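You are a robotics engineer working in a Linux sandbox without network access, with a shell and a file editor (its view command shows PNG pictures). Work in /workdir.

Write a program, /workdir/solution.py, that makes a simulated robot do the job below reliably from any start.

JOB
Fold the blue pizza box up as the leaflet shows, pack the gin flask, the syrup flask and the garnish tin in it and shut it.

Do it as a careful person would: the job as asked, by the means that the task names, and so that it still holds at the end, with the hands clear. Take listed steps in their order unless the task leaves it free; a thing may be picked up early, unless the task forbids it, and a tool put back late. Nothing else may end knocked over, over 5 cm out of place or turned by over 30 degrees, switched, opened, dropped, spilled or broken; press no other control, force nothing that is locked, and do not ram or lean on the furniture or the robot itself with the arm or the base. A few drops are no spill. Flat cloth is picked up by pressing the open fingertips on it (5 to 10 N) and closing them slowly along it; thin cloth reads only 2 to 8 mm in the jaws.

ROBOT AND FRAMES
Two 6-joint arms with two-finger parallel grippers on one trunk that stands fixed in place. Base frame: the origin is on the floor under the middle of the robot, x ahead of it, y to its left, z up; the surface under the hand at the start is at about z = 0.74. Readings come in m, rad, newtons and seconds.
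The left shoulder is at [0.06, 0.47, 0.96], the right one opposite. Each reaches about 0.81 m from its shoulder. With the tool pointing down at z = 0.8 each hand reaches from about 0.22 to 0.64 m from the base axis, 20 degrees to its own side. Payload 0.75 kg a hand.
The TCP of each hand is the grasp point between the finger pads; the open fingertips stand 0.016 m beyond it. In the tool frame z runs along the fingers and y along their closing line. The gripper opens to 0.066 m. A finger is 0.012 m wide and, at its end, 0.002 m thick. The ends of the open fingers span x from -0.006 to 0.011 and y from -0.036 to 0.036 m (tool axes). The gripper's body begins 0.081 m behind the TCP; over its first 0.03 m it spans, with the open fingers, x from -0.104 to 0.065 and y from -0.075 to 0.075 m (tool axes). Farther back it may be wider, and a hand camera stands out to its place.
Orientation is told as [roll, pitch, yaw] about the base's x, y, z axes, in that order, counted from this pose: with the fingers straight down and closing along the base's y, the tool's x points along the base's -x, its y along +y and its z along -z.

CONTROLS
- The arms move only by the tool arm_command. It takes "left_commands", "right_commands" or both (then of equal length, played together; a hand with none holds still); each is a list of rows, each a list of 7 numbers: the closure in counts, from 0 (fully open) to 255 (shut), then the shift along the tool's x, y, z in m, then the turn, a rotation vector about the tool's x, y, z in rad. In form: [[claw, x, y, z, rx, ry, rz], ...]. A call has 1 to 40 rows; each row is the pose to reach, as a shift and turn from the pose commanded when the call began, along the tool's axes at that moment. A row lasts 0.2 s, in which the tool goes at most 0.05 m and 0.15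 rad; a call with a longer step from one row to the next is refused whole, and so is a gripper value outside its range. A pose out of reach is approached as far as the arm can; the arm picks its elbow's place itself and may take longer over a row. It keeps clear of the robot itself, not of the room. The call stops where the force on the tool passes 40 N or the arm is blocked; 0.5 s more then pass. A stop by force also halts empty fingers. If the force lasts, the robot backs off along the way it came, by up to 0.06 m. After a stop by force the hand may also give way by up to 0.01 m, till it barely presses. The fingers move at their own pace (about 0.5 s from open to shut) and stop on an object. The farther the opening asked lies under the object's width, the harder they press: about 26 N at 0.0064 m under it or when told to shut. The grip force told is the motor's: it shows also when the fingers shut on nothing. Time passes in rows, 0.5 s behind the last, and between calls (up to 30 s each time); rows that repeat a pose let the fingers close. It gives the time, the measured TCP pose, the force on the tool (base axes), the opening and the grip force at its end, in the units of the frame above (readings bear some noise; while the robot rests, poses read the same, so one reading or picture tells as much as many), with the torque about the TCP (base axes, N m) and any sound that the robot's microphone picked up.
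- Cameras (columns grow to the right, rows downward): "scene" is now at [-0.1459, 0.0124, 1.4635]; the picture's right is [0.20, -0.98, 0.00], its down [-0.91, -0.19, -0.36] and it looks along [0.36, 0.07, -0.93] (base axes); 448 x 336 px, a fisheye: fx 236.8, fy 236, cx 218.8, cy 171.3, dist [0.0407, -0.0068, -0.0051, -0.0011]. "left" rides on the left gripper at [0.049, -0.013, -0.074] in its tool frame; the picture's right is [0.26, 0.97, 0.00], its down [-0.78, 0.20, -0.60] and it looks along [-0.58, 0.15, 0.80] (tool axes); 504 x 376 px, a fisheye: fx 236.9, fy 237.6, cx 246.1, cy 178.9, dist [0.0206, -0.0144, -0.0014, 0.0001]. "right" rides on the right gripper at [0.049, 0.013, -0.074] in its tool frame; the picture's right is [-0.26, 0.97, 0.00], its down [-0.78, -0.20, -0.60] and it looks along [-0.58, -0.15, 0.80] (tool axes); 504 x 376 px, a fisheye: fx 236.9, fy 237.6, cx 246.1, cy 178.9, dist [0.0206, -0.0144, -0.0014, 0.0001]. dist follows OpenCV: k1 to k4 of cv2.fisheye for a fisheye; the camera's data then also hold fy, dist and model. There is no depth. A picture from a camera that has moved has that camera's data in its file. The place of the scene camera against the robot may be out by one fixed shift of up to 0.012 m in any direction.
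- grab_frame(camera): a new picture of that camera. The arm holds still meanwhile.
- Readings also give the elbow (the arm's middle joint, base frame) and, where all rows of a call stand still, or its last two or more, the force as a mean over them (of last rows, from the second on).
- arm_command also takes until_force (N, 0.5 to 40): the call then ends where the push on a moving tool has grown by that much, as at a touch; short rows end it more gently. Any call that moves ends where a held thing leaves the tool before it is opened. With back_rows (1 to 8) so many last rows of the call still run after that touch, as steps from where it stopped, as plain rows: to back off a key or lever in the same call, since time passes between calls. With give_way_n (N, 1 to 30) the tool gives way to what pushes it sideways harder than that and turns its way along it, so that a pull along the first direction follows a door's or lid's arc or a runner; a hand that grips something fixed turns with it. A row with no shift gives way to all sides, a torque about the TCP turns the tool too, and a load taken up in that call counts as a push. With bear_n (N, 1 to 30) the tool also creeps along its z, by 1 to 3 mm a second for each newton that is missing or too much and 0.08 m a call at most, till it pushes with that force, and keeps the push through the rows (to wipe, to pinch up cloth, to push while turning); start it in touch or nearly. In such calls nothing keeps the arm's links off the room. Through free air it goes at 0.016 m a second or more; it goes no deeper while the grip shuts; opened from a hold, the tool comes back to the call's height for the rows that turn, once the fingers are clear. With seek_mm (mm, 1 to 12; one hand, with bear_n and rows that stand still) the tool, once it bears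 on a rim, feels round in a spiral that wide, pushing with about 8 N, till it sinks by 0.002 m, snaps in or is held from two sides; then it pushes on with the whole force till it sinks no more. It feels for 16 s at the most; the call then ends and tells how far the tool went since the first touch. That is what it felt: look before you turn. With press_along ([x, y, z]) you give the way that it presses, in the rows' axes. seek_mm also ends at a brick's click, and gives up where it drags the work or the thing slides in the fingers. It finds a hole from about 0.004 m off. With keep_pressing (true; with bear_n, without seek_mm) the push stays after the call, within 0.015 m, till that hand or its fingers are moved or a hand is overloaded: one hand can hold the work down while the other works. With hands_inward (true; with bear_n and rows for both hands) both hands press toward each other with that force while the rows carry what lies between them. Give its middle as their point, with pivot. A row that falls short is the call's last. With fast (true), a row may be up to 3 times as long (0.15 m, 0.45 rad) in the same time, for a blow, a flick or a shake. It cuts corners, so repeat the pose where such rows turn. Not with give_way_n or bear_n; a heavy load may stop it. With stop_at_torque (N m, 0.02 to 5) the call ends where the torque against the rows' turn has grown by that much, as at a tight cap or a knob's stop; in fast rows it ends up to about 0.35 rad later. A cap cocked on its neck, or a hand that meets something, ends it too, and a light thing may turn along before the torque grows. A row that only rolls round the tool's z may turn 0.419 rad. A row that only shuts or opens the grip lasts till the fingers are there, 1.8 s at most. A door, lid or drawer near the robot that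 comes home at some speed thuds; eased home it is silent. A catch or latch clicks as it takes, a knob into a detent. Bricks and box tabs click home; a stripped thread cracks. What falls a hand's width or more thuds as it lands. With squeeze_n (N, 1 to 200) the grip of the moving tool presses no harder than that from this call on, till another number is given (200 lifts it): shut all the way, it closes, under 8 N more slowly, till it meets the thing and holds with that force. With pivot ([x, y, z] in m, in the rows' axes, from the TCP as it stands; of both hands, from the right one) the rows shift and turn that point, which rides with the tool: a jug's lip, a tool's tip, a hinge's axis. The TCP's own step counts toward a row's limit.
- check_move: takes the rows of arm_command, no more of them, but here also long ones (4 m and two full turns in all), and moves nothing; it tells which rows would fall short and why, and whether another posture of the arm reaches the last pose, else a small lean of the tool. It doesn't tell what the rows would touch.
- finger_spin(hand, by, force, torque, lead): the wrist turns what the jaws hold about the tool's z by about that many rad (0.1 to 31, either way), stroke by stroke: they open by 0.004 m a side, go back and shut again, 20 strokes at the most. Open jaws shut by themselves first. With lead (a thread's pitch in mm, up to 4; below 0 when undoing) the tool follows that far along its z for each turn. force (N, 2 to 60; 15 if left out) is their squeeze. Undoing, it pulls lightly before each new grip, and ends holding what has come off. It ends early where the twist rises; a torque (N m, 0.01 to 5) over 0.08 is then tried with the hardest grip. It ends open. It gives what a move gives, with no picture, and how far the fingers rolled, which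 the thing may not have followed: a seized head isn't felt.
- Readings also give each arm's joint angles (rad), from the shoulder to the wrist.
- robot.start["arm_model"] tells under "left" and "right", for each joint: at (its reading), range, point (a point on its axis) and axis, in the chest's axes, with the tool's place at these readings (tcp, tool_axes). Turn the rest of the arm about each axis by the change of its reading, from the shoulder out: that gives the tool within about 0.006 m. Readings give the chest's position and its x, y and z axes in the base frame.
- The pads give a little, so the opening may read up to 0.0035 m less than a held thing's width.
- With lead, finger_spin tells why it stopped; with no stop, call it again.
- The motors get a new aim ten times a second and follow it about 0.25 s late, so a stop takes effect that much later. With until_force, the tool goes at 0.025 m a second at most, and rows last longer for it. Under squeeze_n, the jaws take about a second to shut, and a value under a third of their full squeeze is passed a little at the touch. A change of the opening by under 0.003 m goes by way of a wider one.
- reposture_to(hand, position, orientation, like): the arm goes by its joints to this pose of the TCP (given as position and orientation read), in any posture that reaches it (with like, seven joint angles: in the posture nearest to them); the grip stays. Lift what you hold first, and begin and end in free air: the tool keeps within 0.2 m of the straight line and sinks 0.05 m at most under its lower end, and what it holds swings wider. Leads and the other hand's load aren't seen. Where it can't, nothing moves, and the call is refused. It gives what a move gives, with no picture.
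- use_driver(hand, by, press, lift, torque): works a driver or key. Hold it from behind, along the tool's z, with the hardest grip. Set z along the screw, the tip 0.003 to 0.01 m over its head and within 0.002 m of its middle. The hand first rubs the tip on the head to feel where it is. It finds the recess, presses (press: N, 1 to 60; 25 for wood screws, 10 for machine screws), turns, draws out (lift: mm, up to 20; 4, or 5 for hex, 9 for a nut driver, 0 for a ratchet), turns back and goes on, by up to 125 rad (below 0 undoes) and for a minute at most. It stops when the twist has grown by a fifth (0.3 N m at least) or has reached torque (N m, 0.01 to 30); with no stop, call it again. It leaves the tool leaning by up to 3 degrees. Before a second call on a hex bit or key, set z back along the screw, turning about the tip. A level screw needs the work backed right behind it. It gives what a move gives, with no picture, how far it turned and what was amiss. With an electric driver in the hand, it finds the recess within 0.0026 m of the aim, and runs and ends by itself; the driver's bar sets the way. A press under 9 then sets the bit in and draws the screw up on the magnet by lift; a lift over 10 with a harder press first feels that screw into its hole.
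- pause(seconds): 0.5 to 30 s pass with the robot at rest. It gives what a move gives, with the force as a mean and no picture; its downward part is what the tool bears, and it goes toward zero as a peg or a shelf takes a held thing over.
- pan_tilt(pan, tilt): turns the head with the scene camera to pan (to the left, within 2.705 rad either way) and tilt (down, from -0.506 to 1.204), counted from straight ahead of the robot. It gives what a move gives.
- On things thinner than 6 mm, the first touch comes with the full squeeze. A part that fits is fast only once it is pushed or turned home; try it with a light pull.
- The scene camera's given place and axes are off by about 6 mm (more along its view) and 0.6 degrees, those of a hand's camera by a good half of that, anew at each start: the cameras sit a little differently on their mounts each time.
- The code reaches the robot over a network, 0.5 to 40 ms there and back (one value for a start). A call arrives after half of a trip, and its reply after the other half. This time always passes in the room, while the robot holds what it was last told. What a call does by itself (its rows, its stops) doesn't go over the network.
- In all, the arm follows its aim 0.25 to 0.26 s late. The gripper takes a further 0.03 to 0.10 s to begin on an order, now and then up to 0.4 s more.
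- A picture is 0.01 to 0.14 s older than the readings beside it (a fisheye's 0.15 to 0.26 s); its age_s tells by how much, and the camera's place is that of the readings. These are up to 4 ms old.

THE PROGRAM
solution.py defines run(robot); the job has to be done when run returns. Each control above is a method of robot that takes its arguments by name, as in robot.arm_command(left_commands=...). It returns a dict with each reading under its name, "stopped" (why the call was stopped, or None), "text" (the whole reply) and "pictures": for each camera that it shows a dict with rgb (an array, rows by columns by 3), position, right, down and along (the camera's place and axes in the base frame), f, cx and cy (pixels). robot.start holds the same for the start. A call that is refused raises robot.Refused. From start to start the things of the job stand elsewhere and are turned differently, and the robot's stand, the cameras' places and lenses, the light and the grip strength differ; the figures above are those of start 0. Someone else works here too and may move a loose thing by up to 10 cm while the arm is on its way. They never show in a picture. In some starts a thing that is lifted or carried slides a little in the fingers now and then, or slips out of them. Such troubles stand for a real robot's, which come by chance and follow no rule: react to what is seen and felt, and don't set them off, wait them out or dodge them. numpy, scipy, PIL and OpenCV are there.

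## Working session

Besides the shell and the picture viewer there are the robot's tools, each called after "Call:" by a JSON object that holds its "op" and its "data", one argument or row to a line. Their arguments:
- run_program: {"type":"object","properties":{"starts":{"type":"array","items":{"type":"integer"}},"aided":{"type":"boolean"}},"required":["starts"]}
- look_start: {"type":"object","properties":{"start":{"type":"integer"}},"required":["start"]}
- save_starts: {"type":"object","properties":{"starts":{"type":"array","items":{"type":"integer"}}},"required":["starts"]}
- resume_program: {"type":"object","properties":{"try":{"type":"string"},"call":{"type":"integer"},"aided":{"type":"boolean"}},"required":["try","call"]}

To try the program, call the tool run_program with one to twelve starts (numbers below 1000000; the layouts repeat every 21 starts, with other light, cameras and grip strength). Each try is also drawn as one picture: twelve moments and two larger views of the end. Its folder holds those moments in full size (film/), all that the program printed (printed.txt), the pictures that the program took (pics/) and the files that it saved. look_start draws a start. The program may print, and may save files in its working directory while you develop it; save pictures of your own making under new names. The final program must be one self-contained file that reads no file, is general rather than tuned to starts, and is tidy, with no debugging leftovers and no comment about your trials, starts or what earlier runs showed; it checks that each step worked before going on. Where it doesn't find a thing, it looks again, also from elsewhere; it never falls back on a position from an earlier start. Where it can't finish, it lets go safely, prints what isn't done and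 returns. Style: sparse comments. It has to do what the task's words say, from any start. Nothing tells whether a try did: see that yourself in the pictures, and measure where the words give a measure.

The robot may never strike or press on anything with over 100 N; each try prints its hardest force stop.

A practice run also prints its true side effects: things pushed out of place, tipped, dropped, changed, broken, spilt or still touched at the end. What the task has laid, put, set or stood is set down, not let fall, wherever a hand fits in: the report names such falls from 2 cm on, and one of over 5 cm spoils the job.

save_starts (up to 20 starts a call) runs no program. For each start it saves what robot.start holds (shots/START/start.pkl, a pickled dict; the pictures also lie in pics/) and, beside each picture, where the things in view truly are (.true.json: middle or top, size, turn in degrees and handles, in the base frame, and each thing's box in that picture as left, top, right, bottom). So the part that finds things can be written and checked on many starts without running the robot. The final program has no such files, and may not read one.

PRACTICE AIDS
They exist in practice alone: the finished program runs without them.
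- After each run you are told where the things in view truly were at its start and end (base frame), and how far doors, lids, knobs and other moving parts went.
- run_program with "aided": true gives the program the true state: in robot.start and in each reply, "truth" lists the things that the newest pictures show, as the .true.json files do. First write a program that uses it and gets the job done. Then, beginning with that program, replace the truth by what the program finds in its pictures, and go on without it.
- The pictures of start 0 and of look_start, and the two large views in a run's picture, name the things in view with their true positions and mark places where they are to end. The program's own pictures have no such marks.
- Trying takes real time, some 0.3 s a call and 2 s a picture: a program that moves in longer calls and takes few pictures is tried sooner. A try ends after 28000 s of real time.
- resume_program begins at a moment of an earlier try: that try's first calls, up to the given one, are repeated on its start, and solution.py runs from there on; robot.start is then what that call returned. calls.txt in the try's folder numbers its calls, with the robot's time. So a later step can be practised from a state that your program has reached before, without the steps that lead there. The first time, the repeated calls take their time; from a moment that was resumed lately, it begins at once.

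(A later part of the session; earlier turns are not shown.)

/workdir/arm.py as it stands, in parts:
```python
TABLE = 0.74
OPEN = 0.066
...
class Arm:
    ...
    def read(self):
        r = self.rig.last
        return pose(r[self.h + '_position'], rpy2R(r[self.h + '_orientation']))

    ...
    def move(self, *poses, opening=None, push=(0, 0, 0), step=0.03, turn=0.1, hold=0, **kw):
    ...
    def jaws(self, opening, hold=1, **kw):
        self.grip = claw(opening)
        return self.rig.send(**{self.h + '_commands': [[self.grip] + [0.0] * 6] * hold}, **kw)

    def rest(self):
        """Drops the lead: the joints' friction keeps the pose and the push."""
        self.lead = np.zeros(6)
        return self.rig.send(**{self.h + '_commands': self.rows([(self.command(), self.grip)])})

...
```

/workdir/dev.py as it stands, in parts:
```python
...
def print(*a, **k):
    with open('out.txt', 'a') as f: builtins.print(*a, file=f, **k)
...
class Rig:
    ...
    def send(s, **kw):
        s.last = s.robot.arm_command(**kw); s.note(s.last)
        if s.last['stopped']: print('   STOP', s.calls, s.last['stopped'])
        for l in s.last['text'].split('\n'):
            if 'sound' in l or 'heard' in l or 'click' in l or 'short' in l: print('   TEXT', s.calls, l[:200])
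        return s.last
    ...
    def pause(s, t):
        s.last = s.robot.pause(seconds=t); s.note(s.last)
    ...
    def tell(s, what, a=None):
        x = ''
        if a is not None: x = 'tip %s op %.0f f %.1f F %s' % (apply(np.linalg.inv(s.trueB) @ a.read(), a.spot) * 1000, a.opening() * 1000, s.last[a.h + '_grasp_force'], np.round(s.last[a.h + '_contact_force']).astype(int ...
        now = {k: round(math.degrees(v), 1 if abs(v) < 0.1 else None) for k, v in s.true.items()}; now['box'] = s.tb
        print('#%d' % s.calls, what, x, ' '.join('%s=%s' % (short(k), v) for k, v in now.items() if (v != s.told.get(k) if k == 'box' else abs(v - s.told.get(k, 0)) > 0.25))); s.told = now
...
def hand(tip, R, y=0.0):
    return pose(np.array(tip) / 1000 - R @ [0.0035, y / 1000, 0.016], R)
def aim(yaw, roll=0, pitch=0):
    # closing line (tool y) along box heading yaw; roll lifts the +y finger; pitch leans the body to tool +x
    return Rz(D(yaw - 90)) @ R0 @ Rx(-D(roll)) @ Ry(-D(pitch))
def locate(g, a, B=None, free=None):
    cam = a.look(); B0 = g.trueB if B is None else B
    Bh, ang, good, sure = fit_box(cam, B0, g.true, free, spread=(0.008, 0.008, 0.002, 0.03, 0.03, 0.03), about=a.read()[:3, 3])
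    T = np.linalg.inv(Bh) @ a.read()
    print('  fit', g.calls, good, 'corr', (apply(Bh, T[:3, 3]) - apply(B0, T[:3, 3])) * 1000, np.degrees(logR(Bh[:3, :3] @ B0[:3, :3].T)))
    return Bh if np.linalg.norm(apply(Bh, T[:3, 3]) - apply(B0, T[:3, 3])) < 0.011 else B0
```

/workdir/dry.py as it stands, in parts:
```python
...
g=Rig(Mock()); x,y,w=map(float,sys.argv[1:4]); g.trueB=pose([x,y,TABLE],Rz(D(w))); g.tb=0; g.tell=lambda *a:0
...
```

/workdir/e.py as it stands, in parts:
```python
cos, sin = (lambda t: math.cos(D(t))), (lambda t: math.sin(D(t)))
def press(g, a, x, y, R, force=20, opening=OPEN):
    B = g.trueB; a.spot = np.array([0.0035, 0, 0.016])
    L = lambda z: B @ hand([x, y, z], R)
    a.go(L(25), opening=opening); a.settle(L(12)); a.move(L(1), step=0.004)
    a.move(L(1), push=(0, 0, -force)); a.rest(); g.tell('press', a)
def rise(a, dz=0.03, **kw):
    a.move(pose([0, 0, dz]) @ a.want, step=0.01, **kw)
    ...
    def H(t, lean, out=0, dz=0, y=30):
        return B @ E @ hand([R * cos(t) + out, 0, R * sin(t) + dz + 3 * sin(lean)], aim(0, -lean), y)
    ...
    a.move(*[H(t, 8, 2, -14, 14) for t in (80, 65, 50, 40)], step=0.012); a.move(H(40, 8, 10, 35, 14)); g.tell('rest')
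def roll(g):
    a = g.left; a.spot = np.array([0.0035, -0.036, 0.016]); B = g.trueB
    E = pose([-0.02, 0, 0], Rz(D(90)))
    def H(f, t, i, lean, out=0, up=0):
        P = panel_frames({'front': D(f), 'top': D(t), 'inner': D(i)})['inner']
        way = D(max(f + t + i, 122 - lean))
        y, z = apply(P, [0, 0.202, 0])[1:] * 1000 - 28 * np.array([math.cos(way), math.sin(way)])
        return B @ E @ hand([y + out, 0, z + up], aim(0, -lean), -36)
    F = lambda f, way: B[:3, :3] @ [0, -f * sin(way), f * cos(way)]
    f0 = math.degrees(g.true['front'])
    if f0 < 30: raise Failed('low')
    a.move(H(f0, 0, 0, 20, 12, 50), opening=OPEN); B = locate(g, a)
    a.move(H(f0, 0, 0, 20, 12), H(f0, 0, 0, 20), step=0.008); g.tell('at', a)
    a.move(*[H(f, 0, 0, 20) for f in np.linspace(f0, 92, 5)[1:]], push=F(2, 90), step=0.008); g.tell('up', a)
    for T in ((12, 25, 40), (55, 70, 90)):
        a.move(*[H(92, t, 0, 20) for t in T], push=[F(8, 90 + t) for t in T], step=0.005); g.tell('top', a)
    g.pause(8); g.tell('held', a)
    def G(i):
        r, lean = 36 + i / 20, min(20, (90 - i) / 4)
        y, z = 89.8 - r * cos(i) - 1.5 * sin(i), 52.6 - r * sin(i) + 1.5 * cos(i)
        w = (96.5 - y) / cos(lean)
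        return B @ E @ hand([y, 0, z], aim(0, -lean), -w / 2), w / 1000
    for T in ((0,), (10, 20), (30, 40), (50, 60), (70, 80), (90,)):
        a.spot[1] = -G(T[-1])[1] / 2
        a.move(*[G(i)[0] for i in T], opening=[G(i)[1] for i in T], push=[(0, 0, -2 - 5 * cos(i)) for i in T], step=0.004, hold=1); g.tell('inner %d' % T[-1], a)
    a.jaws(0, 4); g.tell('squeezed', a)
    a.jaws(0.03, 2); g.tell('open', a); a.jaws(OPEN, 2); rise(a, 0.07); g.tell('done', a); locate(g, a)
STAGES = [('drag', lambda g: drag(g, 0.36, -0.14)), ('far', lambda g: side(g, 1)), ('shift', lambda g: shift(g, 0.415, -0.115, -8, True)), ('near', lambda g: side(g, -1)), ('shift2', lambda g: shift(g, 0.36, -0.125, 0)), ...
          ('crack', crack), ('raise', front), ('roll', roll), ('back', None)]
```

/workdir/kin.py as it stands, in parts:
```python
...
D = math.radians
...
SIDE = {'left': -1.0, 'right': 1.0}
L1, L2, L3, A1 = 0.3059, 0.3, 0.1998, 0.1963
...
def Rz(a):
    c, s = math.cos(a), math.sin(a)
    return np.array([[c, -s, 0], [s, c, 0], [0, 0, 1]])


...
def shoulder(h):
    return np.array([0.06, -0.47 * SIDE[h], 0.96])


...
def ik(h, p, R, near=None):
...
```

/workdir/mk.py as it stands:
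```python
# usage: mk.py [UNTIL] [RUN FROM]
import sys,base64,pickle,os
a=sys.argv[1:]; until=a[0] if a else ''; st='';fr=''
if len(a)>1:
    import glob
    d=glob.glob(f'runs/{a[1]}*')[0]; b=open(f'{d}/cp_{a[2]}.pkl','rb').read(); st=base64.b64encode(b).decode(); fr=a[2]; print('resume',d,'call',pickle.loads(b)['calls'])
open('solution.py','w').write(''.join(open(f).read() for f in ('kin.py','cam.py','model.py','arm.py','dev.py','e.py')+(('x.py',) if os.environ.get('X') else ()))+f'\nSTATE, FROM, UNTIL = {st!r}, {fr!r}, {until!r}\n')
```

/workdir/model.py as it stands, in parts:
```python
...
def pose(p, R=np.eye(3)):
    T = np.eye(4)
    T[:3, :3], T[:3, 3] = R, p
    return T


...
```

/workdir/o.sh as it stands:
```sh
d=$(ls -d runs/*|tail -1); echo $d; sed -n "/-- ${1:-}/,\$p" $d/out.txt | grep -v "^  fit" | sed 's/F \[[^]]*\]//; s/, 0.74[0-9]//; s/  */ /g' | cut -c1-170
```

```bash
cd /workdir && cat kin.py cam.py model.py ov.py dry.py
```

```text
import math
import re
import numpy as np
from scipy.spatial.transform import Rotation as Rot

D = math.radians
R0 = np.diag([-1.0, 1.0, -1.0])
SIDE = {'left': -1.0, 'right': 1.0}
L1, L2, L3, A1 = 0.3059, 0.3, 0.1998, 0.1963


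def Rx(a):
    c, s = math.cos(a), math.sin(a)
    return np.array([[1, 0, 0], [0, c, -s], [0, s, c]])


def Ry(a):
    c, s = math.cos(a), math.sin(a)
    return np.array([[c, 0, s], [0, 1, 0], [-s, 0, c]])


def Rz(a):
    c, s = math.cos(a), math.sin(a)
    return np.array([[c, -s, 0], [s, c, 0], [0, 0, 1]])


def rpy2R(o):
    return Rz(o[2]) @ Ry(o[1]) @ Rx(o[0]) @ R0


def logR(R):
    return Rot.from_matrix(R).as_rotvec()


def expR(v):
    return Rot.from_rotvec(v).as_matrix()


def shoulder(h):
    return np.array([0.06, -0.47 * SIDE[h], 0.96])


def fk(h, q, jac=False):
    s = SIDE[h]
    S = shoulder(h)
    Ra = Rz(s * q[0])
    E = S + Ra @ Ry(q[1] + A1) @ [0, 0, L1]
    Rf = Ra @ Ry(q[1] + q[2])
    W = E + Rf[:, 2] * L2
    Rg = Rf @ Rz(s * q[3])
    R = Rg @ Ry(q[4]) @ Rz(s * q[5])
    p = W + R[:, 2] * L3
    if not jac:
        return p, R
    ax = [np.array([0, 0, s]), Ra[:, 1], Ra[:, 1], s * Rf[:, 2], Rg[:, 1], s * R[:, 2]]
    pt = [S, S, E, W, W, W]
    return p, R, np.array([np.r_[np.cross(a, p - o), a] for a, o in zip(ax, pt)]).T


def ik(h, p, R, near=None):
    s = SIDE[h]
    w = p - R[:, 2] * L3 - shoulder(h)
    d = np.linalg.norm(w)
    if d > L1 + L2 - 1e-4:
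        return None
    head = math.atan2(w[1], w[0])
    lean = math.atan2(math.hypot(w[0], w[1]), w[2])
    a = math.acos((L1 * L1 + d * d - L2 * L2) / (2 * L1 * d))
    b = math.acos((L2 * L2 + d * d - L1 * L1) / (2 * L2 * d))
    q2 = lean - a - A1
    q3 = lean + b - q2
    M = (Rz(head) @ Ry(q2 + q3)).T @ R
    q5 = math.acos(np.clip(M[2, 2], -1, 1))
    q4 = math.atan2(M[1, 2], M[0, 2])
    q6 = math.atan2(M[2, 1], -M[2, 0])
    q = np.array([s * head, q2, q3, s * q4, q5, s * q6])
    if near is not None:
        wrap = lambda x: (x + math.pi) % (2 * math.pi) - math.pi
        alt = q * [1, 1, 1, 1, -1, 1] + [0, 0, 0, math.pi, 0, math.pi]
        cands = [near + wrap(c - near) for c in (q, alt)]
        q = min(cands, key=lambda c: np.abs(c - near).sum())
    return q


def q6(r, h):
    return np.delete(np.array(r[h + '_joint angles']), 2)
import cv2


class Cam:
    """A fisheye picture with its pose: R's columns are right, down, along."""

    def __init__(self, d):
        self.rgb = np.asarray(d['rgb'])
        self.p = np.array(d['position'], float)
        u, _, vt = np.linalg.svd(np.array([d['right'], d['down'], d['along']], float).T)
        self.R = u @ vt
        self.f = np.array([d['f'], d.get('fy', d['f'])], float)
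        self.c = np.array([d['cx'], d['cy']], float)
        self.k = np.array(d.get('dist', [0, 0, 0, 0]), float)

    def bend(self, t):
        s, k = t * t, self.k
        return t * (1 + s * (k[0] + s * (k[1] + s * (k[2] + s * k[3]))))

    def pixel(self, X):
        r = np.maximum(np.hypot(X[..., 0], X[..., 1]), 1e-9)
        t = np.minimum(np.arctan2(r, X[..., 2]), 1.35)
        return X[..., :2] * (self.bend(t) / r)[..., None] * self.f + self.c

    def project(self, P):
        return self.pixel((np.asarray(P, float) - self.p) @ self.R)

    def ray(self, uv):
        m = (np.asarray(uv, float) - self.c) / self.f
        r = np.maximum(np.linalg.norm(m, axis=-1), 1e-9)
        t = r.copy()
        for _ in range(6):
            t = np.minimum(t + r - self.bend(t), 1.4)
        return np.concatenate([m * (np.sin(t) / r)[..., None], np.cos(t)[..., None]], -1)

    def on_plane(self, uv, z):
        d = self.ray(uv) @ self.R.T
        return self.p + d * ((z - self.p[2]) / np.minimum(d[..., 2], -1e-3))[..., None]


def sample(img, uv):
    m = uv.astype(np.float32)
    return cv2.remap(img, m[..., 0], m[..., 1], cv2.INTER_LINEAR, borderMode=cv2.BORDER_CONSTANT)
from scipy.optimize import least_squares


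def pose(p, R=np.eye(3)):
    T = np.eye(4)
    T[:3, :3], T[:3, 3] = R, p
    return T


def apply(T, P):
    return np.asarray(P, float) @ T[:3, :3].T + T[:3, 3]


def mirrored(half):
    return half + [(-x, y) for x, y in half[::-1]]


def make_panels():
    """Panel name -> (parent, hinge point, outward way, outline) of the flat blank, in mm."""
    out = {'base': (None, (0, 0), (0, 1), mirrored([(91.5, -96.5), (91.5, 96.5)]))}
    out['front'] = ('base', (0, 96.5), (0, 1), mirrored([(92.3, 96.5), (92.3, 147.6)]))
    out['top'] = ('front', (0, 147.6), (0, 1), mirrored([(90, 147.6), (90, 154.3)]))
    out['inner'] = ('top', (0, 154.3), (0, 1), mirrored([(88.3, 154.3), (86.3, 202), (70, 202), (67, 205), (34, 205), (31, 202)]))
    out['back'] = ('base', (0, -96.5), (0, -1), mirrored([(91, -147.6), (91, -96.5)]))
    out['lid'] = ('back', (0, -147.6), (0, -1), mirrored([(86.8, -330.8), (86.8, -147.6)]))
    out['flap'] = ('lid', (0, -330.8), (0, -1), mirrored([(69.4, -372), (81.4, -330.8)]))
    wing = [(86.8, -323), (128.7, -305.7), (128.7, -199.5), (119.8, -182), (112.7, -171), (105, -162), (97, -156.5), (86.8, -153)]
    for s in (1, -1):
        flip = lambda pts: [(s * x, y) for x, y in pts][::s]
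        out['side', s] = ('base', (91.5 * s, 0), (s, 0), flip([(91.5, -93.2), (142.8, -93.2), (142.8, 93.2), (91.5, 93.2)]))
        out['wing', s] = ('lid', (86.8 * s, 0), (s, 0), flip(wing))
        for e, top, end in ((1, 141.2, 151.7), (-1, 140.3, 151.0)):
            ear = [(95, 93.2), (top, 93.2), (top, 131.3), (top - 9.7, end), (95, end)]
            out['ear', s, e] = (('side', s), (0, 93.2 * e), (0, e), flip([(x, e * y) for x, y in ear][::e]))
    return out


PANELS = make_panels()
CARD = 0.003


def panel_frames(angles):
    F = {}
    for name, (parent, at, way, _) in PANELS.items():
        if parent is None:
            F[name] = np.eye(4)
            continue
        R = expR(np.array([way[1], -way[0], 0.0]) * angles.get(name, 0.0))
        o = np.array([at[0] / 1000, at[1] / 1000, CARD / 2])
        F[name] = F[parent] @ pose(o - R @ o, R)
    return F


def make_rims():
    rims = {}
    for name, (_, _, _, pts) in PANELS.items():
        pts = np.array(pts, float) / 1000
        P, T, ring = [], [], []
        for a, b in zip(pts, np.roll(pts, -1, 0)):
            length = np.linalg.norm(b - a)
            n = max(1, int(length / 0.004))
            ring += [a + (b - a) * k / n for k in range(0, n, 3)]
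            P += [a + (b - a) * k / n for k in range(1, n)]
            T += [(b - a) / length] * (n - 1)
        rims[name] = [np.c_[v, np.zeros(len(v))] for v in (P, T, ring)]
    return rims


RIMS = make_rims()
UP = np.array([0, 0, CARD])


def box_mask(cam, B, F):
    mask = np.zeros(cam.rgb.shape[:2], np.uint8)
    for name, (_, _, ring) in RIMS.items():
        for k in (0, 0.5, 1):
            uv = cam.project(apply(B @ F[name], ring + UP * k))
            cv2.fillPoly(mask, [np.round(uv * 8).astype(np.int32)], 1, shift=3)
    return mask


def colour_maps(rgb):
    f = cv2.GaussianBlur(rgb.astype(np.float32), (0, 0), 0.7)
    tint, top = f[..., 2] - f[..., 0], f.max(2)
    blue = (tint > 0.22 * top) & (tint > 9)
    other = (tint < 0.05 * top) & (top > 70) | (tint < -6)
    return tint, blue.astype(np.float32), other.astype(np.float32)


def outline_points(cam, B, F):
    """Rim points on the box's outline in the picture: panel, local point, pixel, outward normal."""
    mask = box_mask(cam, B, F).astype(np.float32)
    out = []
    for name, (P, T, _) in RIMS.items():
        M = B @ F[name]
        lo, hi = cam.project(apply(M, P)), cam.project(apply(M, P + UP))
        t = cam.project(apply(M, P + T * 1e-4)) - lo
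        n = np.c_[-t[:, 1], t[:, 0]] / (np.linalg.norm(t, axis=1)[:, None] + 1e-12)
        upper = (cam.p - M[:3, 3]) @ M[:3, 2] > CARD / 2
        seen = (apply(M, P) - cam.p) @ cam.R[:, 2] > 0.42 * np.linalg.norm(apply(M, P) - cam.p, axis=1)
        for nn in (n, -n):
            rim = np.where((((hi - lo) * nn).sum(1) > 0)[:, None], hi, lo)
            m = sample(mask, rim[:, None] + nn[:, None] * np.array([-1.5, 2.5, 5.0])[None, :, None])
            ok = seen & (m[:, 0] > 0.5) & (m[:, 1:].max(1) < 0.1)
            if ok.any():
                out.append((name, (P + UP * upper)[ok], (hi if upper else lo)[ok], nn[ok]))
    return out


def find_edges(maps, uv, n, reach):
    s = np.arange(-reach - 5, reach + 5.01, 0.5)
    U = uv[:, None] + n[:, None] * s[None, :, None]
    V, In, Out = (sample(m, U) for m in maps)
    score = np.minimum(In[:, 3:-15], In[:, 5:-13]) * np.minimum(Out[:, 18:], Out[:, 15:-3]) * (V[:, 7:-11] - V[:, 11:-7])
    i = np.argmax(score * np.exp(-(s[9:-9] / reach) ** 2 / 2), 1)
    k = np.arange(len(i))
    prof = V[k[:, None], i[:, None] + np.arange(3, 16)]
    hi, lo = prof[:, :2].mean(1), prof[:, -2:].mean(1)
    d = s[i + 3] - 0.25 + 0.5 * np.clip((prof - lo[:, None]) / (hi - lo + 1e-6)[:, None], 0, 1).sum(1)
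    return uv + n * d[:, None], score[k, i] > 8


def fit_box(cam, B, angles, free=None, spread=(0.015,) * 3 + (0.06,) * 3, about=None, reaches=(30, 20, 12, 8, 5, 4, 3)):
    """Fits the box's pose and the fold angles named in free (name -> spread) to its outline."""
    free = free or {}
    maps = colour_maps(cam.rgb)
    o = B[:3, 3] if about is None else about
    scale = np.r_[spread, list(free.values())]

    def state(x):
        x = x * scale
        R = expR(x[3:6])
        return pose(o + x[:3] - R @ o, R) @ B, {**angles, **{k: angles.get(k, 0.0) + v for k, v in zip(free, x[6:])}}

    x, good, J = np.zeros(len(scale)), 0, np.eye(len(scale))
    for reach in reaches:
        Bx, ax = state(x)
        obs = []
        for name, P, uv, n in outline_points(cam, Bx, panel_frames(ax)):
            U, ok = find_edges(maps, uv, n, reach)
            if ok.any():
                obs.append((name, P[ok], U[ok], n[ok]))
        if not obs:
            break
        U, n = (np.vstack([o_[k] for o_ in obs]) for k in (2, 3))

        def gaps(x):
            Bx, ax = state(x)
            F = panel_frames(ax)
            return ((cam.project(np.vstack([apply(Bx @ F[name], P) for name, P, _, _ in obs])) - U) * n).sum(1)

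        for _ in range(3):
            r = gaps(x)
            w = 1 / np.sqrt(1 + (r / max(0.7, reach / 5)) ** 2) / max(2.0, reach / 2)
            J = np.vstack([np.array([(gaps(x + 1e-3 * e) - r) * 1e3 * w for e in np.eye(len(x))]).T, np.eye(len(x))])
            x = x - np.linalg.lstsq(J, np.r_[r * w, x], rcond=None)[0]
        good = int((np.abs(gaps(x)) < 1.2).sum())
    sure = np.sqrt(np.diag(np.linalg.inv(J.T @ J))) * scale
    return (*state(x), good, dict(zip(free, sure[6:])))


MOUNT = np.array([[-0.2559, -0.7757, -0.5769], [0.9667, -0.2054, -0.1527], [0.0, -0.5967, 0.8024]])


def mount_guess(h):
    s = SIDE[h]
    return pose([0.0486, 0.0129 * s, -0.074], MOUNT * [[s, 1, 1], [1, s, s], [s, 1, 1]])


def fit_mount(h, pics):
    """Places the hand's camera in the tool frame so that the open fingertips lie where it sees them."""
    M = mount_guess(h)
    cam = Cam(pics[0])
    cam.p, cam.R = M[:3, 3].copy(), M[:3, :3]
    g = cv2.GaussianBlur(np.max([np.asarray(p['rgb']).max(2) for p in pics], 0).astype(np.float32), (0, 0), 0.6)
    a, b = np.array(TIP[0]), np.array(TIP[1])
    lines = [(a + TIP[2], a), (a, b), (b, b + TIP[3])]
    P = np.array([u + (v - u) * k for u, v in lines for k in np.linspace(0.12, 0.88, 10)])
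    T = np.repeat([v - u for u, v in lines], 10, 0)
    P, T = np.r_[P, P * [1, -1, 1]] / 1000, np.r_[T, T * [1, -1, 1]] * 1e-5
    t = cam.project(P + T) - cam.project(P)
    n = np.c_[-t[:, 1], t[:, 0]] / np.linalg.norm(t, axis=1)[:, None] * np.repeat([1, -1], 30)[:, None]
    grid = np.stack(np.meshgrid(*[np.arange(-10, 10.1, 1.0)] * 2, np.arange(-12, 12.1, 1.5)), -1).reshape(-1, 3) / 1000
    uv = cam.project(P[None] - grid[:, None])
    dark, light = sample(g, uv - 2.5 * n), sample(g, uv + 2.5 * n)
    x = grid[np.clip((light - dark) / (dark + 15), -1, 1.5).mean(1).argmax()]
    s, k = np.arange(-6, 6.01, 0.5), np.arange(len(P))
    uv = cam.project(P - x)
    V = sample(g, uv[:, None] + n[:, None] * s[None, :, None])
    i = np.argmax(V[:, 8:-4] - V[:, 4:-8], 1)
    prof = V[k[:, None], i[:, None] + np.arange(13)]
    lo, hi = prof[:, :2].mean(1), prof[:, -2:].mean(1)
    U = uv + n * (s[i] - 0.25 + 0.5 * np.clip((hi[:, None] - prof) / (hi - lo + 1e-6)[:, None], 0, 1).sum(1))[:, None]
    ok = hi - lo > 25
    fit = least_squares(lambda x: np.r_[((cam.project(P - x) - U) * n).sum(1)[ok], x / 0.01], x, loss='cauchy', f_scale=0.6, x_scale=0.001)
    M[:3, 3] += fit.x
    return M, int((np.abs(fit.fun[:-3]) < 1).sum())


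TIP = [(8.6, 33, 16), (-1.6, 33, 16), (1.95, 8.9, -14.0), (-3.2, 0.0, -16.0)]
# usage: ov.py run call... : overlays of the model fit on hand pictures taken at these calls
import sys,glob
exec(''.join(open(f).read() for f in ('kin.py','cam.py','model.py')))
import pickle
np.set_printoptions(suppress=True, linewidth=200, precision=1)
L=pickle.load(open(glob.glob(f'runs/{sys.argv[1]}*/log.pkl')[0],'rb')); ims=[]
for n in map(int,sys.argv[2:]):
    e=[e for e in L if e['call']==n and e['r'].get('pictures')][-1]; h=list(e['r']['pictures'])[0]; M=e['mount'][h]
    l=e['last']; T=pose(l[h+'_position'],rpy2R(l[h+'_orientation'])); c=Cam(e['r']['pictures'][h]); C=T@M; c.p,c.R=C[:3,3],C[:3,:3]
    B,ang,good,_=fit_box(c,e['trueB'],e['true'],spread=(0.008, 0.008, 0.002, 0.03, 0.03, 0.03),about=T[:3,3]); F=panel_frames(ang); maps=colour_maps(c.rgb)
    K=2 if len(sys.argv)<4 else 1.4; im=cv2.resize(c.rgb[...,::-1],None,fx=K,fy=K,interpolation=cv2.INTER_CUBIC)
    for name,P,uv,nn in outline_points(c,B,F):
        U,ok=find_edges(maps,uv,nn,3)
        for u,o in zip(uv,ok): cv2.circle(im,tuple(np.round((u+.5)*K-.5).astype(int)),1,(0,255,0) if o else (0,0,255),-1)
    w=l[h+'_opening']/2; Tb=np.linalg.inv(B)@T; Tt=np.linalg.inv(e['trueB'])@T; tips=[[0.0035,-w,0.016],[0.0035,w,0.016]]
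    print(n,good,'tips',apply(Tb,tips).ravel()*1000,'read',apply(Tt,tips).ravel()*1000); ims.append(im)
while len(ims)>1 and len(ims)%2: ims.append(ims[0]*0)
cv2.imwrite('v/a.png',ims[0] if len(ims)==1 else np.vstack([np.hstack(ims[i:i+2]) for i in range(0,len(ims),2)]))
# usage: dry.py x y yaw stage... : reach check without the robot
import sys,pickle,traceback
src=''.join(open(f).read() for f in ('kin.py','cam.py','model.py','arm.py','dev.py','e.py'))+"\nSTATE=FROM=UNTIL=''\n"
exec(src)
print=builtins.print
class Mock:
    def __init__(s):
        s.start=pickle.load(open('shots/12/start.pkl','rb')); s.start.pop('truth',None); s.r=dict(s.start); s.T={h:pose(s.r[h+'_position'],rpy2R(s.r[h+'_orientation'])) for h in SIDE}; s.r['text']=''; s.r['stopped']=None
    def arm_command(s,**kw):
        for h in SIDE:
            if h+'_commands' in kw:
                a=getattr(g,h); T=pose(*fk(h,a.q)); s.r[h+'_position']=T[:3,3]; s.r[h+'_orientation']=Rot.from_matrix(T[:3,:3]@R0).as_euler('xyz'); s.r[h+'_opening']=OPEN*(1-a.grip/255)
                W=T[:3,3]-T[:3,2]*L3; far[h]=max(far[h],np.linalg.norm(W-shoulder(h))); qs[h].append(a.q)
                s.r['t']+=.2*len(kw[h+'_commands'])+.5
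        return dict(s.r)
    def pause(s,seconds): return dict(s.r)
def locate(g,a,*r,**k): return g.trueB
g=Rig(Mock()); x,y,w=map(float,sys.argv[1:4]); g.trueB=pose([x,y,TABLE],Rz(D(w))); g.tb=0; g.tell=lambda *a:0
g.true={k:0. for k in PANELS}; g.true['side',1]=g.true['side',-1]=D(83)
g.true['front']=D(48 if 'roll' in sys.argv else 16)
np.set_printoptions(precision=2)
for n,f in STAGES:
    if n in sys.argv[4:]:
        far={h:0 for h in SIDE}; qs={h:[] for h in SIDE}
        try: f(g); print(n,'ok',end=' ')
        except Failed as e: print(n,e,[l.lineno for l in traceback.extract_tb(e.__traceback__)],[src.split('\n')[l.lineno-1].strip()[:80] for l in traceback.extract_tb(e.__traceback__) if l.filename=='<string>'][1:3])
        for h in SIDE:
            if qs[h]: print('\n  ',h,'%.3f'%far[h],np.min(qs[h],0),np.max(qs[h],0),end='')
        print()
```

```bash
cd /workdir && sh o.sh roll; ls runs/052*; ls runs/052*/film v; cat start0/pics/000_scene.json | head -50; cat sheet.py crop.py
```

```text
runs/052_start12
-- roll call 202 t 418
#206 at tip [-23.7 178. 48.2] op 66 f 0.0 
#207 up tip [-24.3 96.9 84.2] op 66 f 0.0 front=85 inner=3.0 top=3.5 s+=88 e++=89 e-+=89
#208 top tip [-25.1 74.3 78.1] op 66 f 0.0 front=90 inner=12 top=21 e++=90 e-+=90
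#209 top tip [-25.7 65.4 54.1] op 66 f 0.0 front=87 inner=11 top=80 e++=89 e-+=89
#210 held tip [-25.9 65.8 51.8] op 66 f 0.1 front=86 inner=9 top=88 s+=89
#211 inner 0 tip [-25.9 55.7 47.6] op 46 f 0.1 front=90 inner=6 top=90 s+=90 s-=90 e++=90 e-+=90
#212 inner 20 tip [-26.1 54.4 39.1] op 44 f 0.1 inner=12 top=98
#213 inner 40 tip [-27.5 56. 29.7] op 38 f 1.6 inner=28
 STOP 214 stopped in row 4 (left hand): the held thing left the tool; the commanded pose is now the measured one
#215 inner 60 tip [-27.6 64.8 24.1] op 28 f 5.2 front=89 inner=48 top=97 box=(0.36, -0.132, 6.0, 0)
#216 inner 80 tip [-27.2 74.6 22.7] op 18 f 18.6 inner=63 box=(0.359, -0.132, 5.0, 0)
#217 inner 90 tip [-27.1 78.5 23.4] op 18 f 33.2 top=96 back=0.4 box=(0.359, -0.132, 5.0, 0)
#218 squeezed tip [-27.1 77.8 23.4] op 18 f 32.6 inner=64 box=(0.359, -0.131, 5.0, 0)
#219 open tip [-26.2 73.8 23.7] op 30 f 0.9 front=88 inner=51 top=92 back=0.0 e+-=82 e--=84 box=(0.358, -0.125, 5.0, 0)
#221 done tip [-26.9 74.9 91.6] op 66 f 0.0 front=52 inner=34 top=57 e++=87 e-+=87 e+-=81 e--=82
-- back call 223 t 455
calls.txt
cp_back.pkl
cp_crack.pkl
cp_ears.pkl
cp_far.pkl
cp_near.pkl
cp_raise.pkl
cp_roll.pkl
cp_shift.pkl
cp_shift2.pkl
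film
film.png
log.pkl
out.txt
pics
printed.txt
solution.py
runs/052_start12/film:
00_12s.png
01_32s.png
02_56s.png
03_85s.png
04_101s.png
05_137s.png
06_162s.png
07_209s.png
08_254s.png
09_305s.png
10_390s.png
11_455s.png

v:
a.png
b.png
ortho.png
{"position": [-0.1459, 0.0124, 1.4635], "right": [0.1992, -0.98, 0.0], "down": [-0.9134, -0.1857, -0.3624], "along": [0.3551, 0.0722, -0.932], "f": 236.8, "cx": 218.8, "cy": 171.3, "fy": 236.0, "dist": [0.0407, -0.0068, -0.0051, -0.0011], "model": "fisheye", "age_s": 0.255}import sys,cv2,numpy as np,os
# usage: sheet.py out cols scale rot files...
out,cols,sc,rot=sys.argv[1],int(sys.argv[2]),float(sys.argv[3]),int(sys.argv[4])
ims=[]
for f in sys.argv[5:]:
    im=cv2.imread(f)
    if rot and 'scene' not in f and 'film' not in f: im=cv2.rotate(im,cv2.ROTATE_180)
    im=cv2.resize(im,None,fx=sc,fy=sc,interpolation=cv2.INTER_CUBIC if sc>1 else cv2.INTER_AREA)
    cv2.putText(im,os.path.basename(f)[:-4],(3,14),0,0.5,(0,255,255),1)
    ims.append(im)
H=max(i.shape[0] for i in ims);W=max(i.shape[1] for i in ims)
ims=[cv2.copyMakeBorder(i,0,H-i.shape[0],0,W-i.shape[1],0) for i in ims]
while len(ims)%cols: ims.append(np.zeros_like(ims[0]))
cv2.imwrite(out,np.vstack([np.hstack(ims[i:i+cols]) for i in range(0,len(ims),cols)]))
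# usage: crop.py run cam finger(+-1) half scale cols idx... : zoom on a fingertip
import sys,pickle
exec(''.join(open(f).read() for f in ('kin.py','cam.py','model.py')))
L=pickle.load(open(f'runs/{sys.argv[1]}/log.pkl','rb')); h=sys.argv[2]; s=int(sys.argv[3]); half=int(sys.argv[4]); K=int(sys.argv[5]); cols=int(sys.argv[6])
M=mount_guess(h); ims=[]
idx=list(map(int,sys.argv[7:])) or [i for i,e in enumerate(L) if i and h in e['r'].get('pictures',{})]
for i in idx:
    e=L[i]; c=Cam(e['r']['pictures'][h]); c.p,c.R=M[:3,3],M[:3,:3]
    u,v=np.round(c.project([0.0035,s*e['last'][h+'_opening']/2,0.016])).astype(int)
    im=np.pad(c.rgb[...,::-1],((half,half),(half,half),(0,0)))[v:v+2*half,u:u+2*half]
    im=(255*(im/255.)**.7).astype(np.uint8)
    im=cv2.resize(im,None,fx=K,fy=K,interpolation=cv2.INTER_CUBIC); cv2.putText(im,str(i),(3,16),0,.6,(0,255,255),2); ims.append(im)
while len(ims)%cols: ims.append(ims[0]*0)
cv2.imwrite('v/a.png',np.vstack([np.hstack(ims[i:i+cols]) for i in range(0,len(ims),cols)]))
```

View /workdir/start0/pics/000_scene.png

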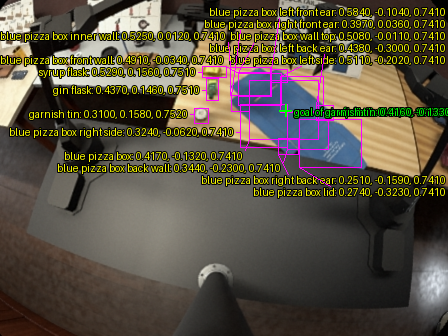

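View /workdir/runs/052_start12/film.png

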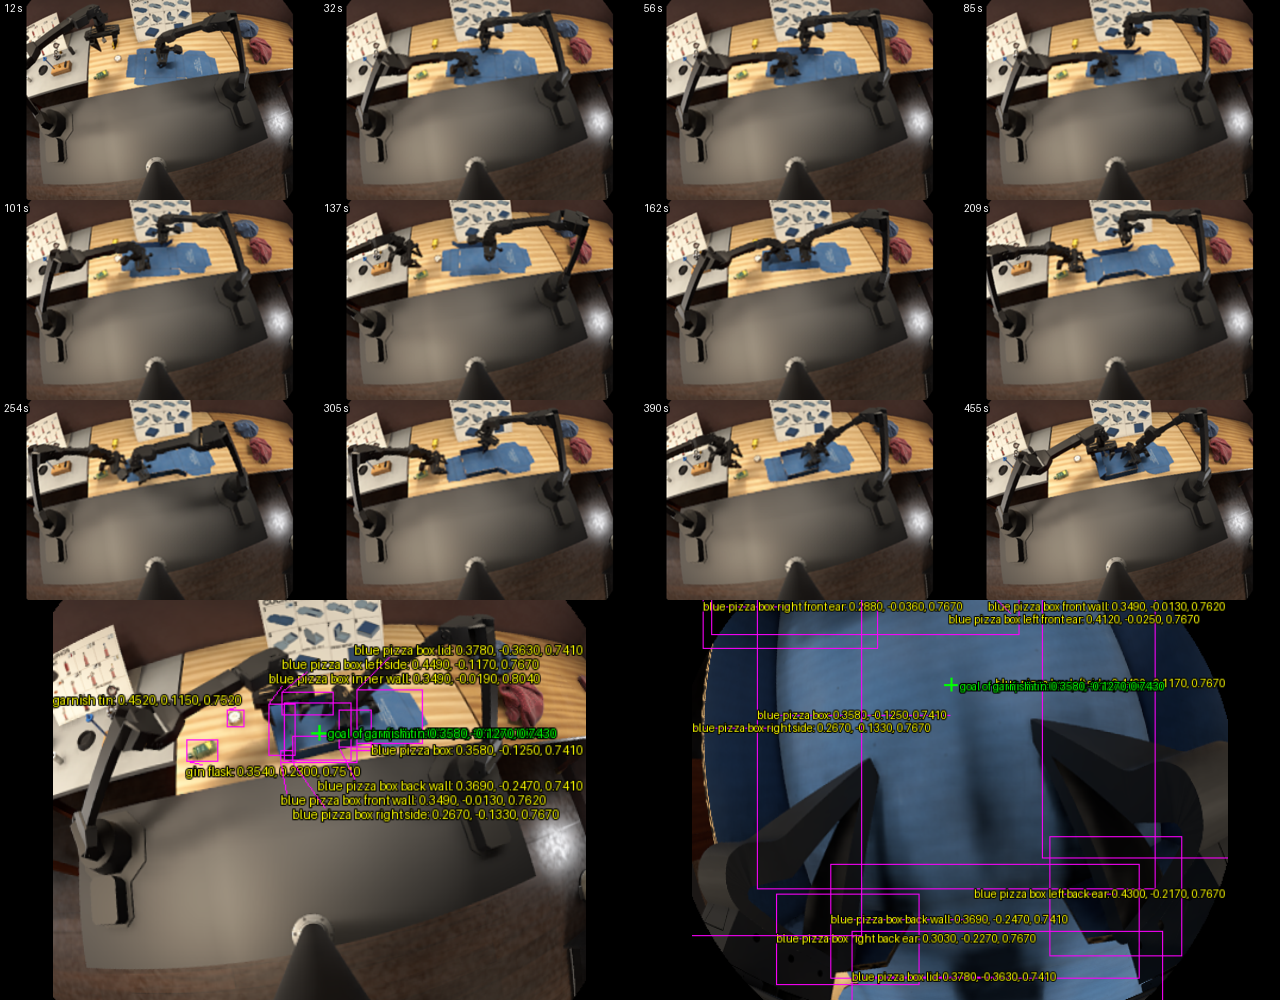

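```bash
cd /workdir && python3 - <<'E'
import pickle
L=pickle.load(open('runs/052_start12/log.pkl','rb'))
e=L[-1]
for t in e['r']['truth']: print(t)
print(L[-3]['r']['text'][:1500])
E
cat runs/052_start12/printed.txt | head -20
```

```text
{'name': 'blue pizza box', 'centre': [0.358, -0.125, 0.741], 'size': [0.183, 0.193, 0.003], 'yaw': -175.0, 'tilt': 0, 'foot_top_z': [0.74, 0.743]}
{'name': 'gin flask', 'centre': [0.354, 0.23, 0.751], 'size': [0.04, 0.093, 0.022], 'yaw': 14.0, 'tilt': 0, 'foot_top_z': [0.74, 0.762]}
{'name': 'blue pizza box inside', 'top': [0.358, -0.127, 0.743], 'size': [0.156, 0.156], 'yaw': -175.0}
{'name': 'syrup flask', 'centre': [0.596, 0.126, 0.751], 'size': [0.04, 0.093, 0.022], 'yaw': 80.0, 'tilt': 0, 'foot_top_z': [0.74, 0.762]}
{'name': 'garnish tin', 'centre': [0.452, 0.115, 0.752], 'size': [0.048, 0.048, 0.024], 'yaw': 20.0, 'tilt': 0, 'foot_top_z': [0.74, 0.764]}
{'name': 'blue pizza box inner wall', 'centre': [0.349, -0.019, 0.804], 'handles': [[0.35, -0.033, 0.814]], 'moves': 'turns', 'axis': [1.0, 0.09, 0.0], 'pivot': [0.347, 0.0, 0.788], 'now': 33.6, 'shut_open': [90.0, 0.0]}
{'name': 'blue pizza box back wall', 'centre': [0.369, -0.247, 0.741], 'moves': 'turns', 'axis': [-1.0, -0.09, 0.0], 'pivot': [0.366, -0.221, 0.741], 'now': 0.0, 'shut_open': [90.0, 0.0]}
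{'name': 'blue pizza box wall top', 'centre': [0.347, 0.001, 0.785], 'moves': 'turns', 'axis': [1.0, 0.09, 0.0], 'pivot': [0.347, 0.003, 0.782], 'now': 56.7, 'shut_open': [90.0, 0.0]}
{'name': 'blue pizza box right back ear', 'centre': [0.303, -0.227, 0.767], 'handles': [[0.325, -0.228, 0.763]], 'moves': 'turns', 'axis': [0.0, 0.0, 1.0], 'pivot': [0.275, -0.226, 0.768], 'now': 82.4, 'shut_open': [90.0, 0.0]}
{'name': 'blue pizza box left back ear', 'centre': [0.43, -0.217, 0.767], 'handles': [[0.408, -0.222, 0.757]], 'moves': 'turns', 'axis': [0.0, 0.0, -1.0], 'pivot': [0.457, -0.21, 0.768], 'now': 80.7, 'shut_open': [90.0, 0.0]}
{'name': 'blue pizza box right front ear', 'centre': [0.288, -0.036, 0.767], 'handles': [[0.311, -0.033, 0.763]], 'moves': 'turns', 'axis': [0.0, 0.0, -1.0], 'pivot': [0.259, -0.04, 0.768], 'now': 87.4, 'shut_open': [90.0, 0.0]}
{'name': 'blue pizza box front wall', 'centre': [0.349, -0.013, 0.762], 'moves': 'turns', 'axis': [1.0, 0.09, 0.0], 'pivot': [0.35, -0.029, 0.741], 'now': 52.0, 'shut_open': [90.0, 0.0]}
{'name': 'blue pizza box right side', 'centre': [0.267, -0.133, 0.767], 'moves': 'turns', 'axis': [-0.09, 1.0, 0.0], 'pivot': [0.267, -0.133, 0.741], 'now': 90.1, 'shut_open': [90.0, 0.0]}
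{'name': 'blue pizza box left side', 'centre': [0.449, -0.117, 0.767], 'moves': 'turns', 'axis': [0.09, -1.0, 0.0], 'pivot': [0.449, -0.117, 0.741], 'now': 90.0, 'shut_open': [90.0, 0.0]}
{'name': 'blue pizza box left front ear', 'centre': [0.412, -0.025, 0.767], 'handles': [[0.389, -0.026, 0.757]], 'moves': 'turns', 'axis': [0.0, 0.0, 1.0], 'pivot': [0.441, -0.024, 0.768], 'now': 87.4, 'shut_open': [90.0, 0.0]}
{'name': 'blue pizza box lid', 'centre': [0.378, -0.363, 0.741], 'moves': 'turns', 'axis': [-1.0, -0.09, 0.0], 'pivot': [0.371, -0.272, 0.741], 'now': -0.0, 'shut_open': [90.0, 0.0]}
t: 454.4
left_position: [0.328, -0.048, 0.8475]
left_orientation: [-0.021, 0.012, 0.082]
left_contact_force: [9.9, -17.2, -4.7]
left_ft_torque: [-0.18, -0.04, 0.0]
left_opening: 0.066
left_grasp_force: 0.0
left_joint angles: [1.086, 0.977, 0.0, 0.698, 0.021, 1.452, 1.166]
left_elbow: [0.1908, 0.2202, 1.0782]
right_position: [0.3555, -0.1663, 0.756]
right_orientation: [-0.004, 0.578, -1.491]
right_contact_force: [0.7, 1.3, -0.9]
right_ft_torque: [0.13, 0.21, 0.04]
right_opening: 0.0658
right_grasp_force: 0.1
right_joint angles: [0.569, 0.562, 0.0, 2.049, 1.171, 0.553, 1.025]
right_elbow: [0.2368, -0.3569, 1.182]
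left joints allow a turn about the tool's z of: [4.189, -1.745]
chest position: [0.0001, -0.0001, 0.9602]
chest axes: [[1.0, 0.0, 0.0], [0.0, 1.0, 0.0], [0.0, 0.0, 1.0]]
head pan, tilt: [-0.199, 1.201]
```

```bash
cd /workdir && python3 - <<'E'
s=open('e.py').read()
a=s.index("    g.pause(8); g.tell('held', a)\n    def G(i):")
b=s.index("STAGES = [")
s=s[:a]+'''    def G(i, lean, r, up=0):
        y, z = 89.8 - r * cos(i) - 1.5 * sin(i), 52.6 - r * sin(i) + 1.5 * cos(i)
        w = (96.5 - y) / cos(lean) if lean > 0 else (96.5 - y) * cos(lean) - (53 - z) * sin(lean)
        return B @ E @ hand([y, 0, z + up], aim(0, -lean), -w / 2), w / 1000
    for T in (((0, 20, 38),), ((10, 18, 38), (20, 14, 38)), ((30, 8, 39), (40, 0, 40)), ((50, -8, 41), (60, -15, 42))):
        a.spot[1] = -G(*T[-1])[1] / 2
        a.move(*[G(*i)[0] for i in T], opening=[G(*i)[1] for i in T], push=[(0, 0, -1 - 5 * cos(i[0])) for i in T], step=0.004, hold=1); g.tell('inner %d' % T[-1][0], a)
    a.move(G(64, -15, 42)[0], opening=0, squeeze_n=14, hold=4); g.tell('grip', a)
    for k in (0.25, 0.5, 0.75, 1):
        a.move(G(64 + 26 * k, -15 + 18 * k, 42 - 4 * k, 2 * k)[0], push=(0, 0, 5), turn=0.03, step=0.003); g.tell('shear', a)
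    a.jaws(0, 4, squeeze_n=200); g.tell('squeezed', a)
    for lean in (-6, -15):
        a.move(G(90, lean, 40)[0], push=(0, 0, -10), turn=0.04, step=0.003); g.tell('seat', a)
    a.move(G(90, 0, 40)[0], opening=0.02); g.tell('open', a); a.jaws(OPEN, 2); rise(a, 0.07); g.tell('done', a); locate(g, a)
'''+s[b:]
open('e.py','w').write(s)
s=open('dev.py').read()
s=s.replace("""if 'sound' in l or 'heard' in l or 'click' in l or 'short' in l: print""","""if not l.startswith(('t:', 'left', 'right', 'chest', 'head', 'stopped')): print""")
open('dev.py','w').write(s)
E
python3 dry.py 0.36 -0.125 0 roll; python3 mk.py back 052 roll
python3 - <<'E'
import pickle,glob,collections,re
c=collections.Counter()
for f in sorted(glob.glob('/workdir/runs/0[45]*/log.pkl')):
    for e in pickle.load(open(f,'rb')):
        for l in e['r'].get('text','').split('\n'):
            if not l.startswith(('t:','left_','right_','chest','head')): c[re.sub(r'-?[\d.]+','#',l)[:150]]+=1
for k,v in c.most_common(30): print(v,k)
E
```

```text
   TEXT 1 
   TEXT 2 
   TEXT 3 
   TEXT 4 
   TEXT 5 
   TEXT 6 
   TEXT 7 
   TEXT 8 
roll the left hand cannot reach [ 0.34 -0.04  0.78] [25, 721, 425] ["raise Failed('the %s hand cannot reach %s' % (self.h, np.round(poses[-1][:3, 3],"]

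   left 0.591 [0.82 0.41 0.65 0.   0.59 0.51] [1.07 1.11 1.81 0.42 1.38 1.07]
resume runs/052_start12 call 202
507 right joints allow a turn about the tool's z of: [#, #]
432 left joints allow a turn about the tool's z of: [#, #]
77 taken
72 stops so far: #, the hardest at # N
2 stopped in row # (left hand): the force on the tool passed its limit at # N (the readings are from after the stop); the commanded pose is now the meas
2 stopped in row # (left hand): the held thing left the tool; the commanded pose is now the measured one
1 right hand out of reach, approached as far as the arm can: row # (row #: the arm would meet the other arm; short by # m and # rad)
1 left hand out of reach, approached as far as the arm can: row # (row #: the arm would meet the robot's body; short by # m and # rad)
1 stopped in row # (right hand): the force on the tool passed its limit at # N (the readings are from after the stop); the commanded pose is now the mea
```

```bash
cd /workdir && sed -i "s/if not l.startswith(('t:', 'left', 'right', 'chest', 'head', 'stopped')): print/if l and not l.startswith(('t:', 'left_', 'right_', 'left joints', 'right joints', 'chest', 'head', 'stop')): print/" dev.py && python3 - <<'E'
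s=open('e.py').read()
s=s.replace("hand([y, 0, z + up], aim(0, -lean), -w / 2), w / 1000","hand([y, 0, z + up], aim(0, -lean, 20), -w / 2), w / 1000")
s=s.replace("hand([y + out, 0, z + up], aim(0, -lean), -36)","hand([y + out, 0, z + up], aim(0, -lean, 20), -36)")
s=s.replace("    E = pose([-0.02, 0, 0], Rz(D(90)))\n    def H(f, t","    E = pose([-0.035, 0, 0], Rz(D(90)))\n    def H(f, t")
open('e.py','w').write(s)
E
python3 dry.py 0.36 -0.125 0 roll; python3 mk.py back 052 roll
```

```text
roll the left hand cannot reach [ 0.32 -0.04  0.78] [25, 721, 425] ["raise Failed('the %s hand cannot reach %s' % (self.h, np.round(poses[-1][:3, 3],"]

   left 0.553 [ 1.    0.3   1.04 -0.55  0.24  1.36] [ 1.21  0.94  2.04 -0.35  1.07  1.59]
resume runs/052_start12 call 202
```

```bash
cd /workdir && python3 - <<'E'
exec(''.join(open(f).read() for f in ('kin.py','cam.py','model.py','arm.py','dev.py'))); print=builtins.print
np.set_printoptions(precision=2)
for cy in (-0.125,-0.1):
 for pitch in (0,20):
  for lean in (20,0,-8,-15):
    T=pose([0.358,cy,TABLE],Rz(D(5)))@pose([-0.035,0,0],Rz(D(90)))@hand([70,0,17],aim(0,-lean,pitch),-16)
    print(cy,pitch,lean,'%.3f'%np.linalg.norm(T[:3,3]-T[:3,2]*L3-shoulder('left')),ik('left',T[:3,3],T[:3,:3]))
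E
```

```text
-0.125 0 20 0.507 [1.05 0.81 1.35 0.23 0.67 0.97]
-0.125 0 0 0.574 [ 1.1   1.03  0.85 -0.    1.26  1.19]
-0.125 0 -8 0.602 [ 1.12  1.24  0.42 -0.05  1.61  1.21]
-0.125 0 -15 0.627 None
-0.125 20 20 0.485 [ 1.19  0.77  1.48 -0.5   0.51  1.74]
-0.125 20 0 0.551 [ 1.23  0.95  1.06 -0.38  1.08  1.49]
-0.125 20 -8 0.578 [ 1.24  1.07  0.8  -0.38  1.33  1.41]
-0.125 20 -15 0.602 [ 1.25  1.27  0.41 -0.4   1.63  1.3 ]
-0.1 0 20 0.486 [1.02 0.75 1.48 0.27 0.61 0.91]
-0.1 0 0 0.552 [ 1.08  0.93  1.05 -0.    1.16  1.17]
-0.1 0 -8 0.580 [ 1.1   1.06  0.79 -0.05  1.43  1.2 ]
-0.1 0 -15 0.604 [ 1.12  1.28  0.35 -0.09  1.75  1.2 ]
-0.1 20 20 0.462 [ 1.17  0.71  1.61 -0.55  0.45  1.78]
-0.1 20 0 0.527 [ 1.21  0.86  1.23 -0.4   0.99  1.51]
-0.1 20 -8 0.555 [ 1.23  0.96  1.02 -0.4   1.22  1.44]
-0.1 20 -15 0.579 [ 1.24  1.08  0.8  -0.41  1.44  1.37]
```

```bash
cd /workdir && python3 - <<'E'
s=open('e.py').read()
s=s.replace("""def roll(g):
    a = g.left; a.spot = np.array([0.0035, -0.036, 0.016]); B = g.trueB
""","""def roll(g):
    r = g.right; rise(g.left, 0.02); r.move(pose([0, 0.03, 0]) @ r.want, push=(0, 0, -8), step=0.006); r.move(r.want, push=(0, 0, -20)); r.rest(); g.tell('dragged')
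    g.trueB = g.trueB if g.tb else pose([0, 0.028, 0]) @ g.trueB
    a = g.left; a.spot = np.array([0.0035, -0.036, 0.016]); B = g.trueB
""")
open('e.py','w').write(s)
s=open('dry.py').read()
s=s.replace("np.set_printoptions(precision=2)","np.set_printoptions(precision=2)\nif 'roll' in sys.argv: press(g,g.right,-10,-20,aim(0,0,-33)) if (far:={h:0 for h in SIDE}) and (qs:={h:[] for h in SIDE}) else 0")
open('dry.py','w').write(s)
E
python3 dry.py 0.36 -0.125 5 roll; python3 mk.py back 052 roll
```

```text
roll ok 
   left 0.577 [ 0.91  0.23  0.82 -0.83  0.24  0.91] [1.23 1.07 2.15 0.   1.52 1.97]
   right 0.384 [0.66 0.61 1.96 1.15 0.53 1.13] [0.66 0.61 1.96 1.15 0.53 1.13]
resume runs/052_start12 call 202
```

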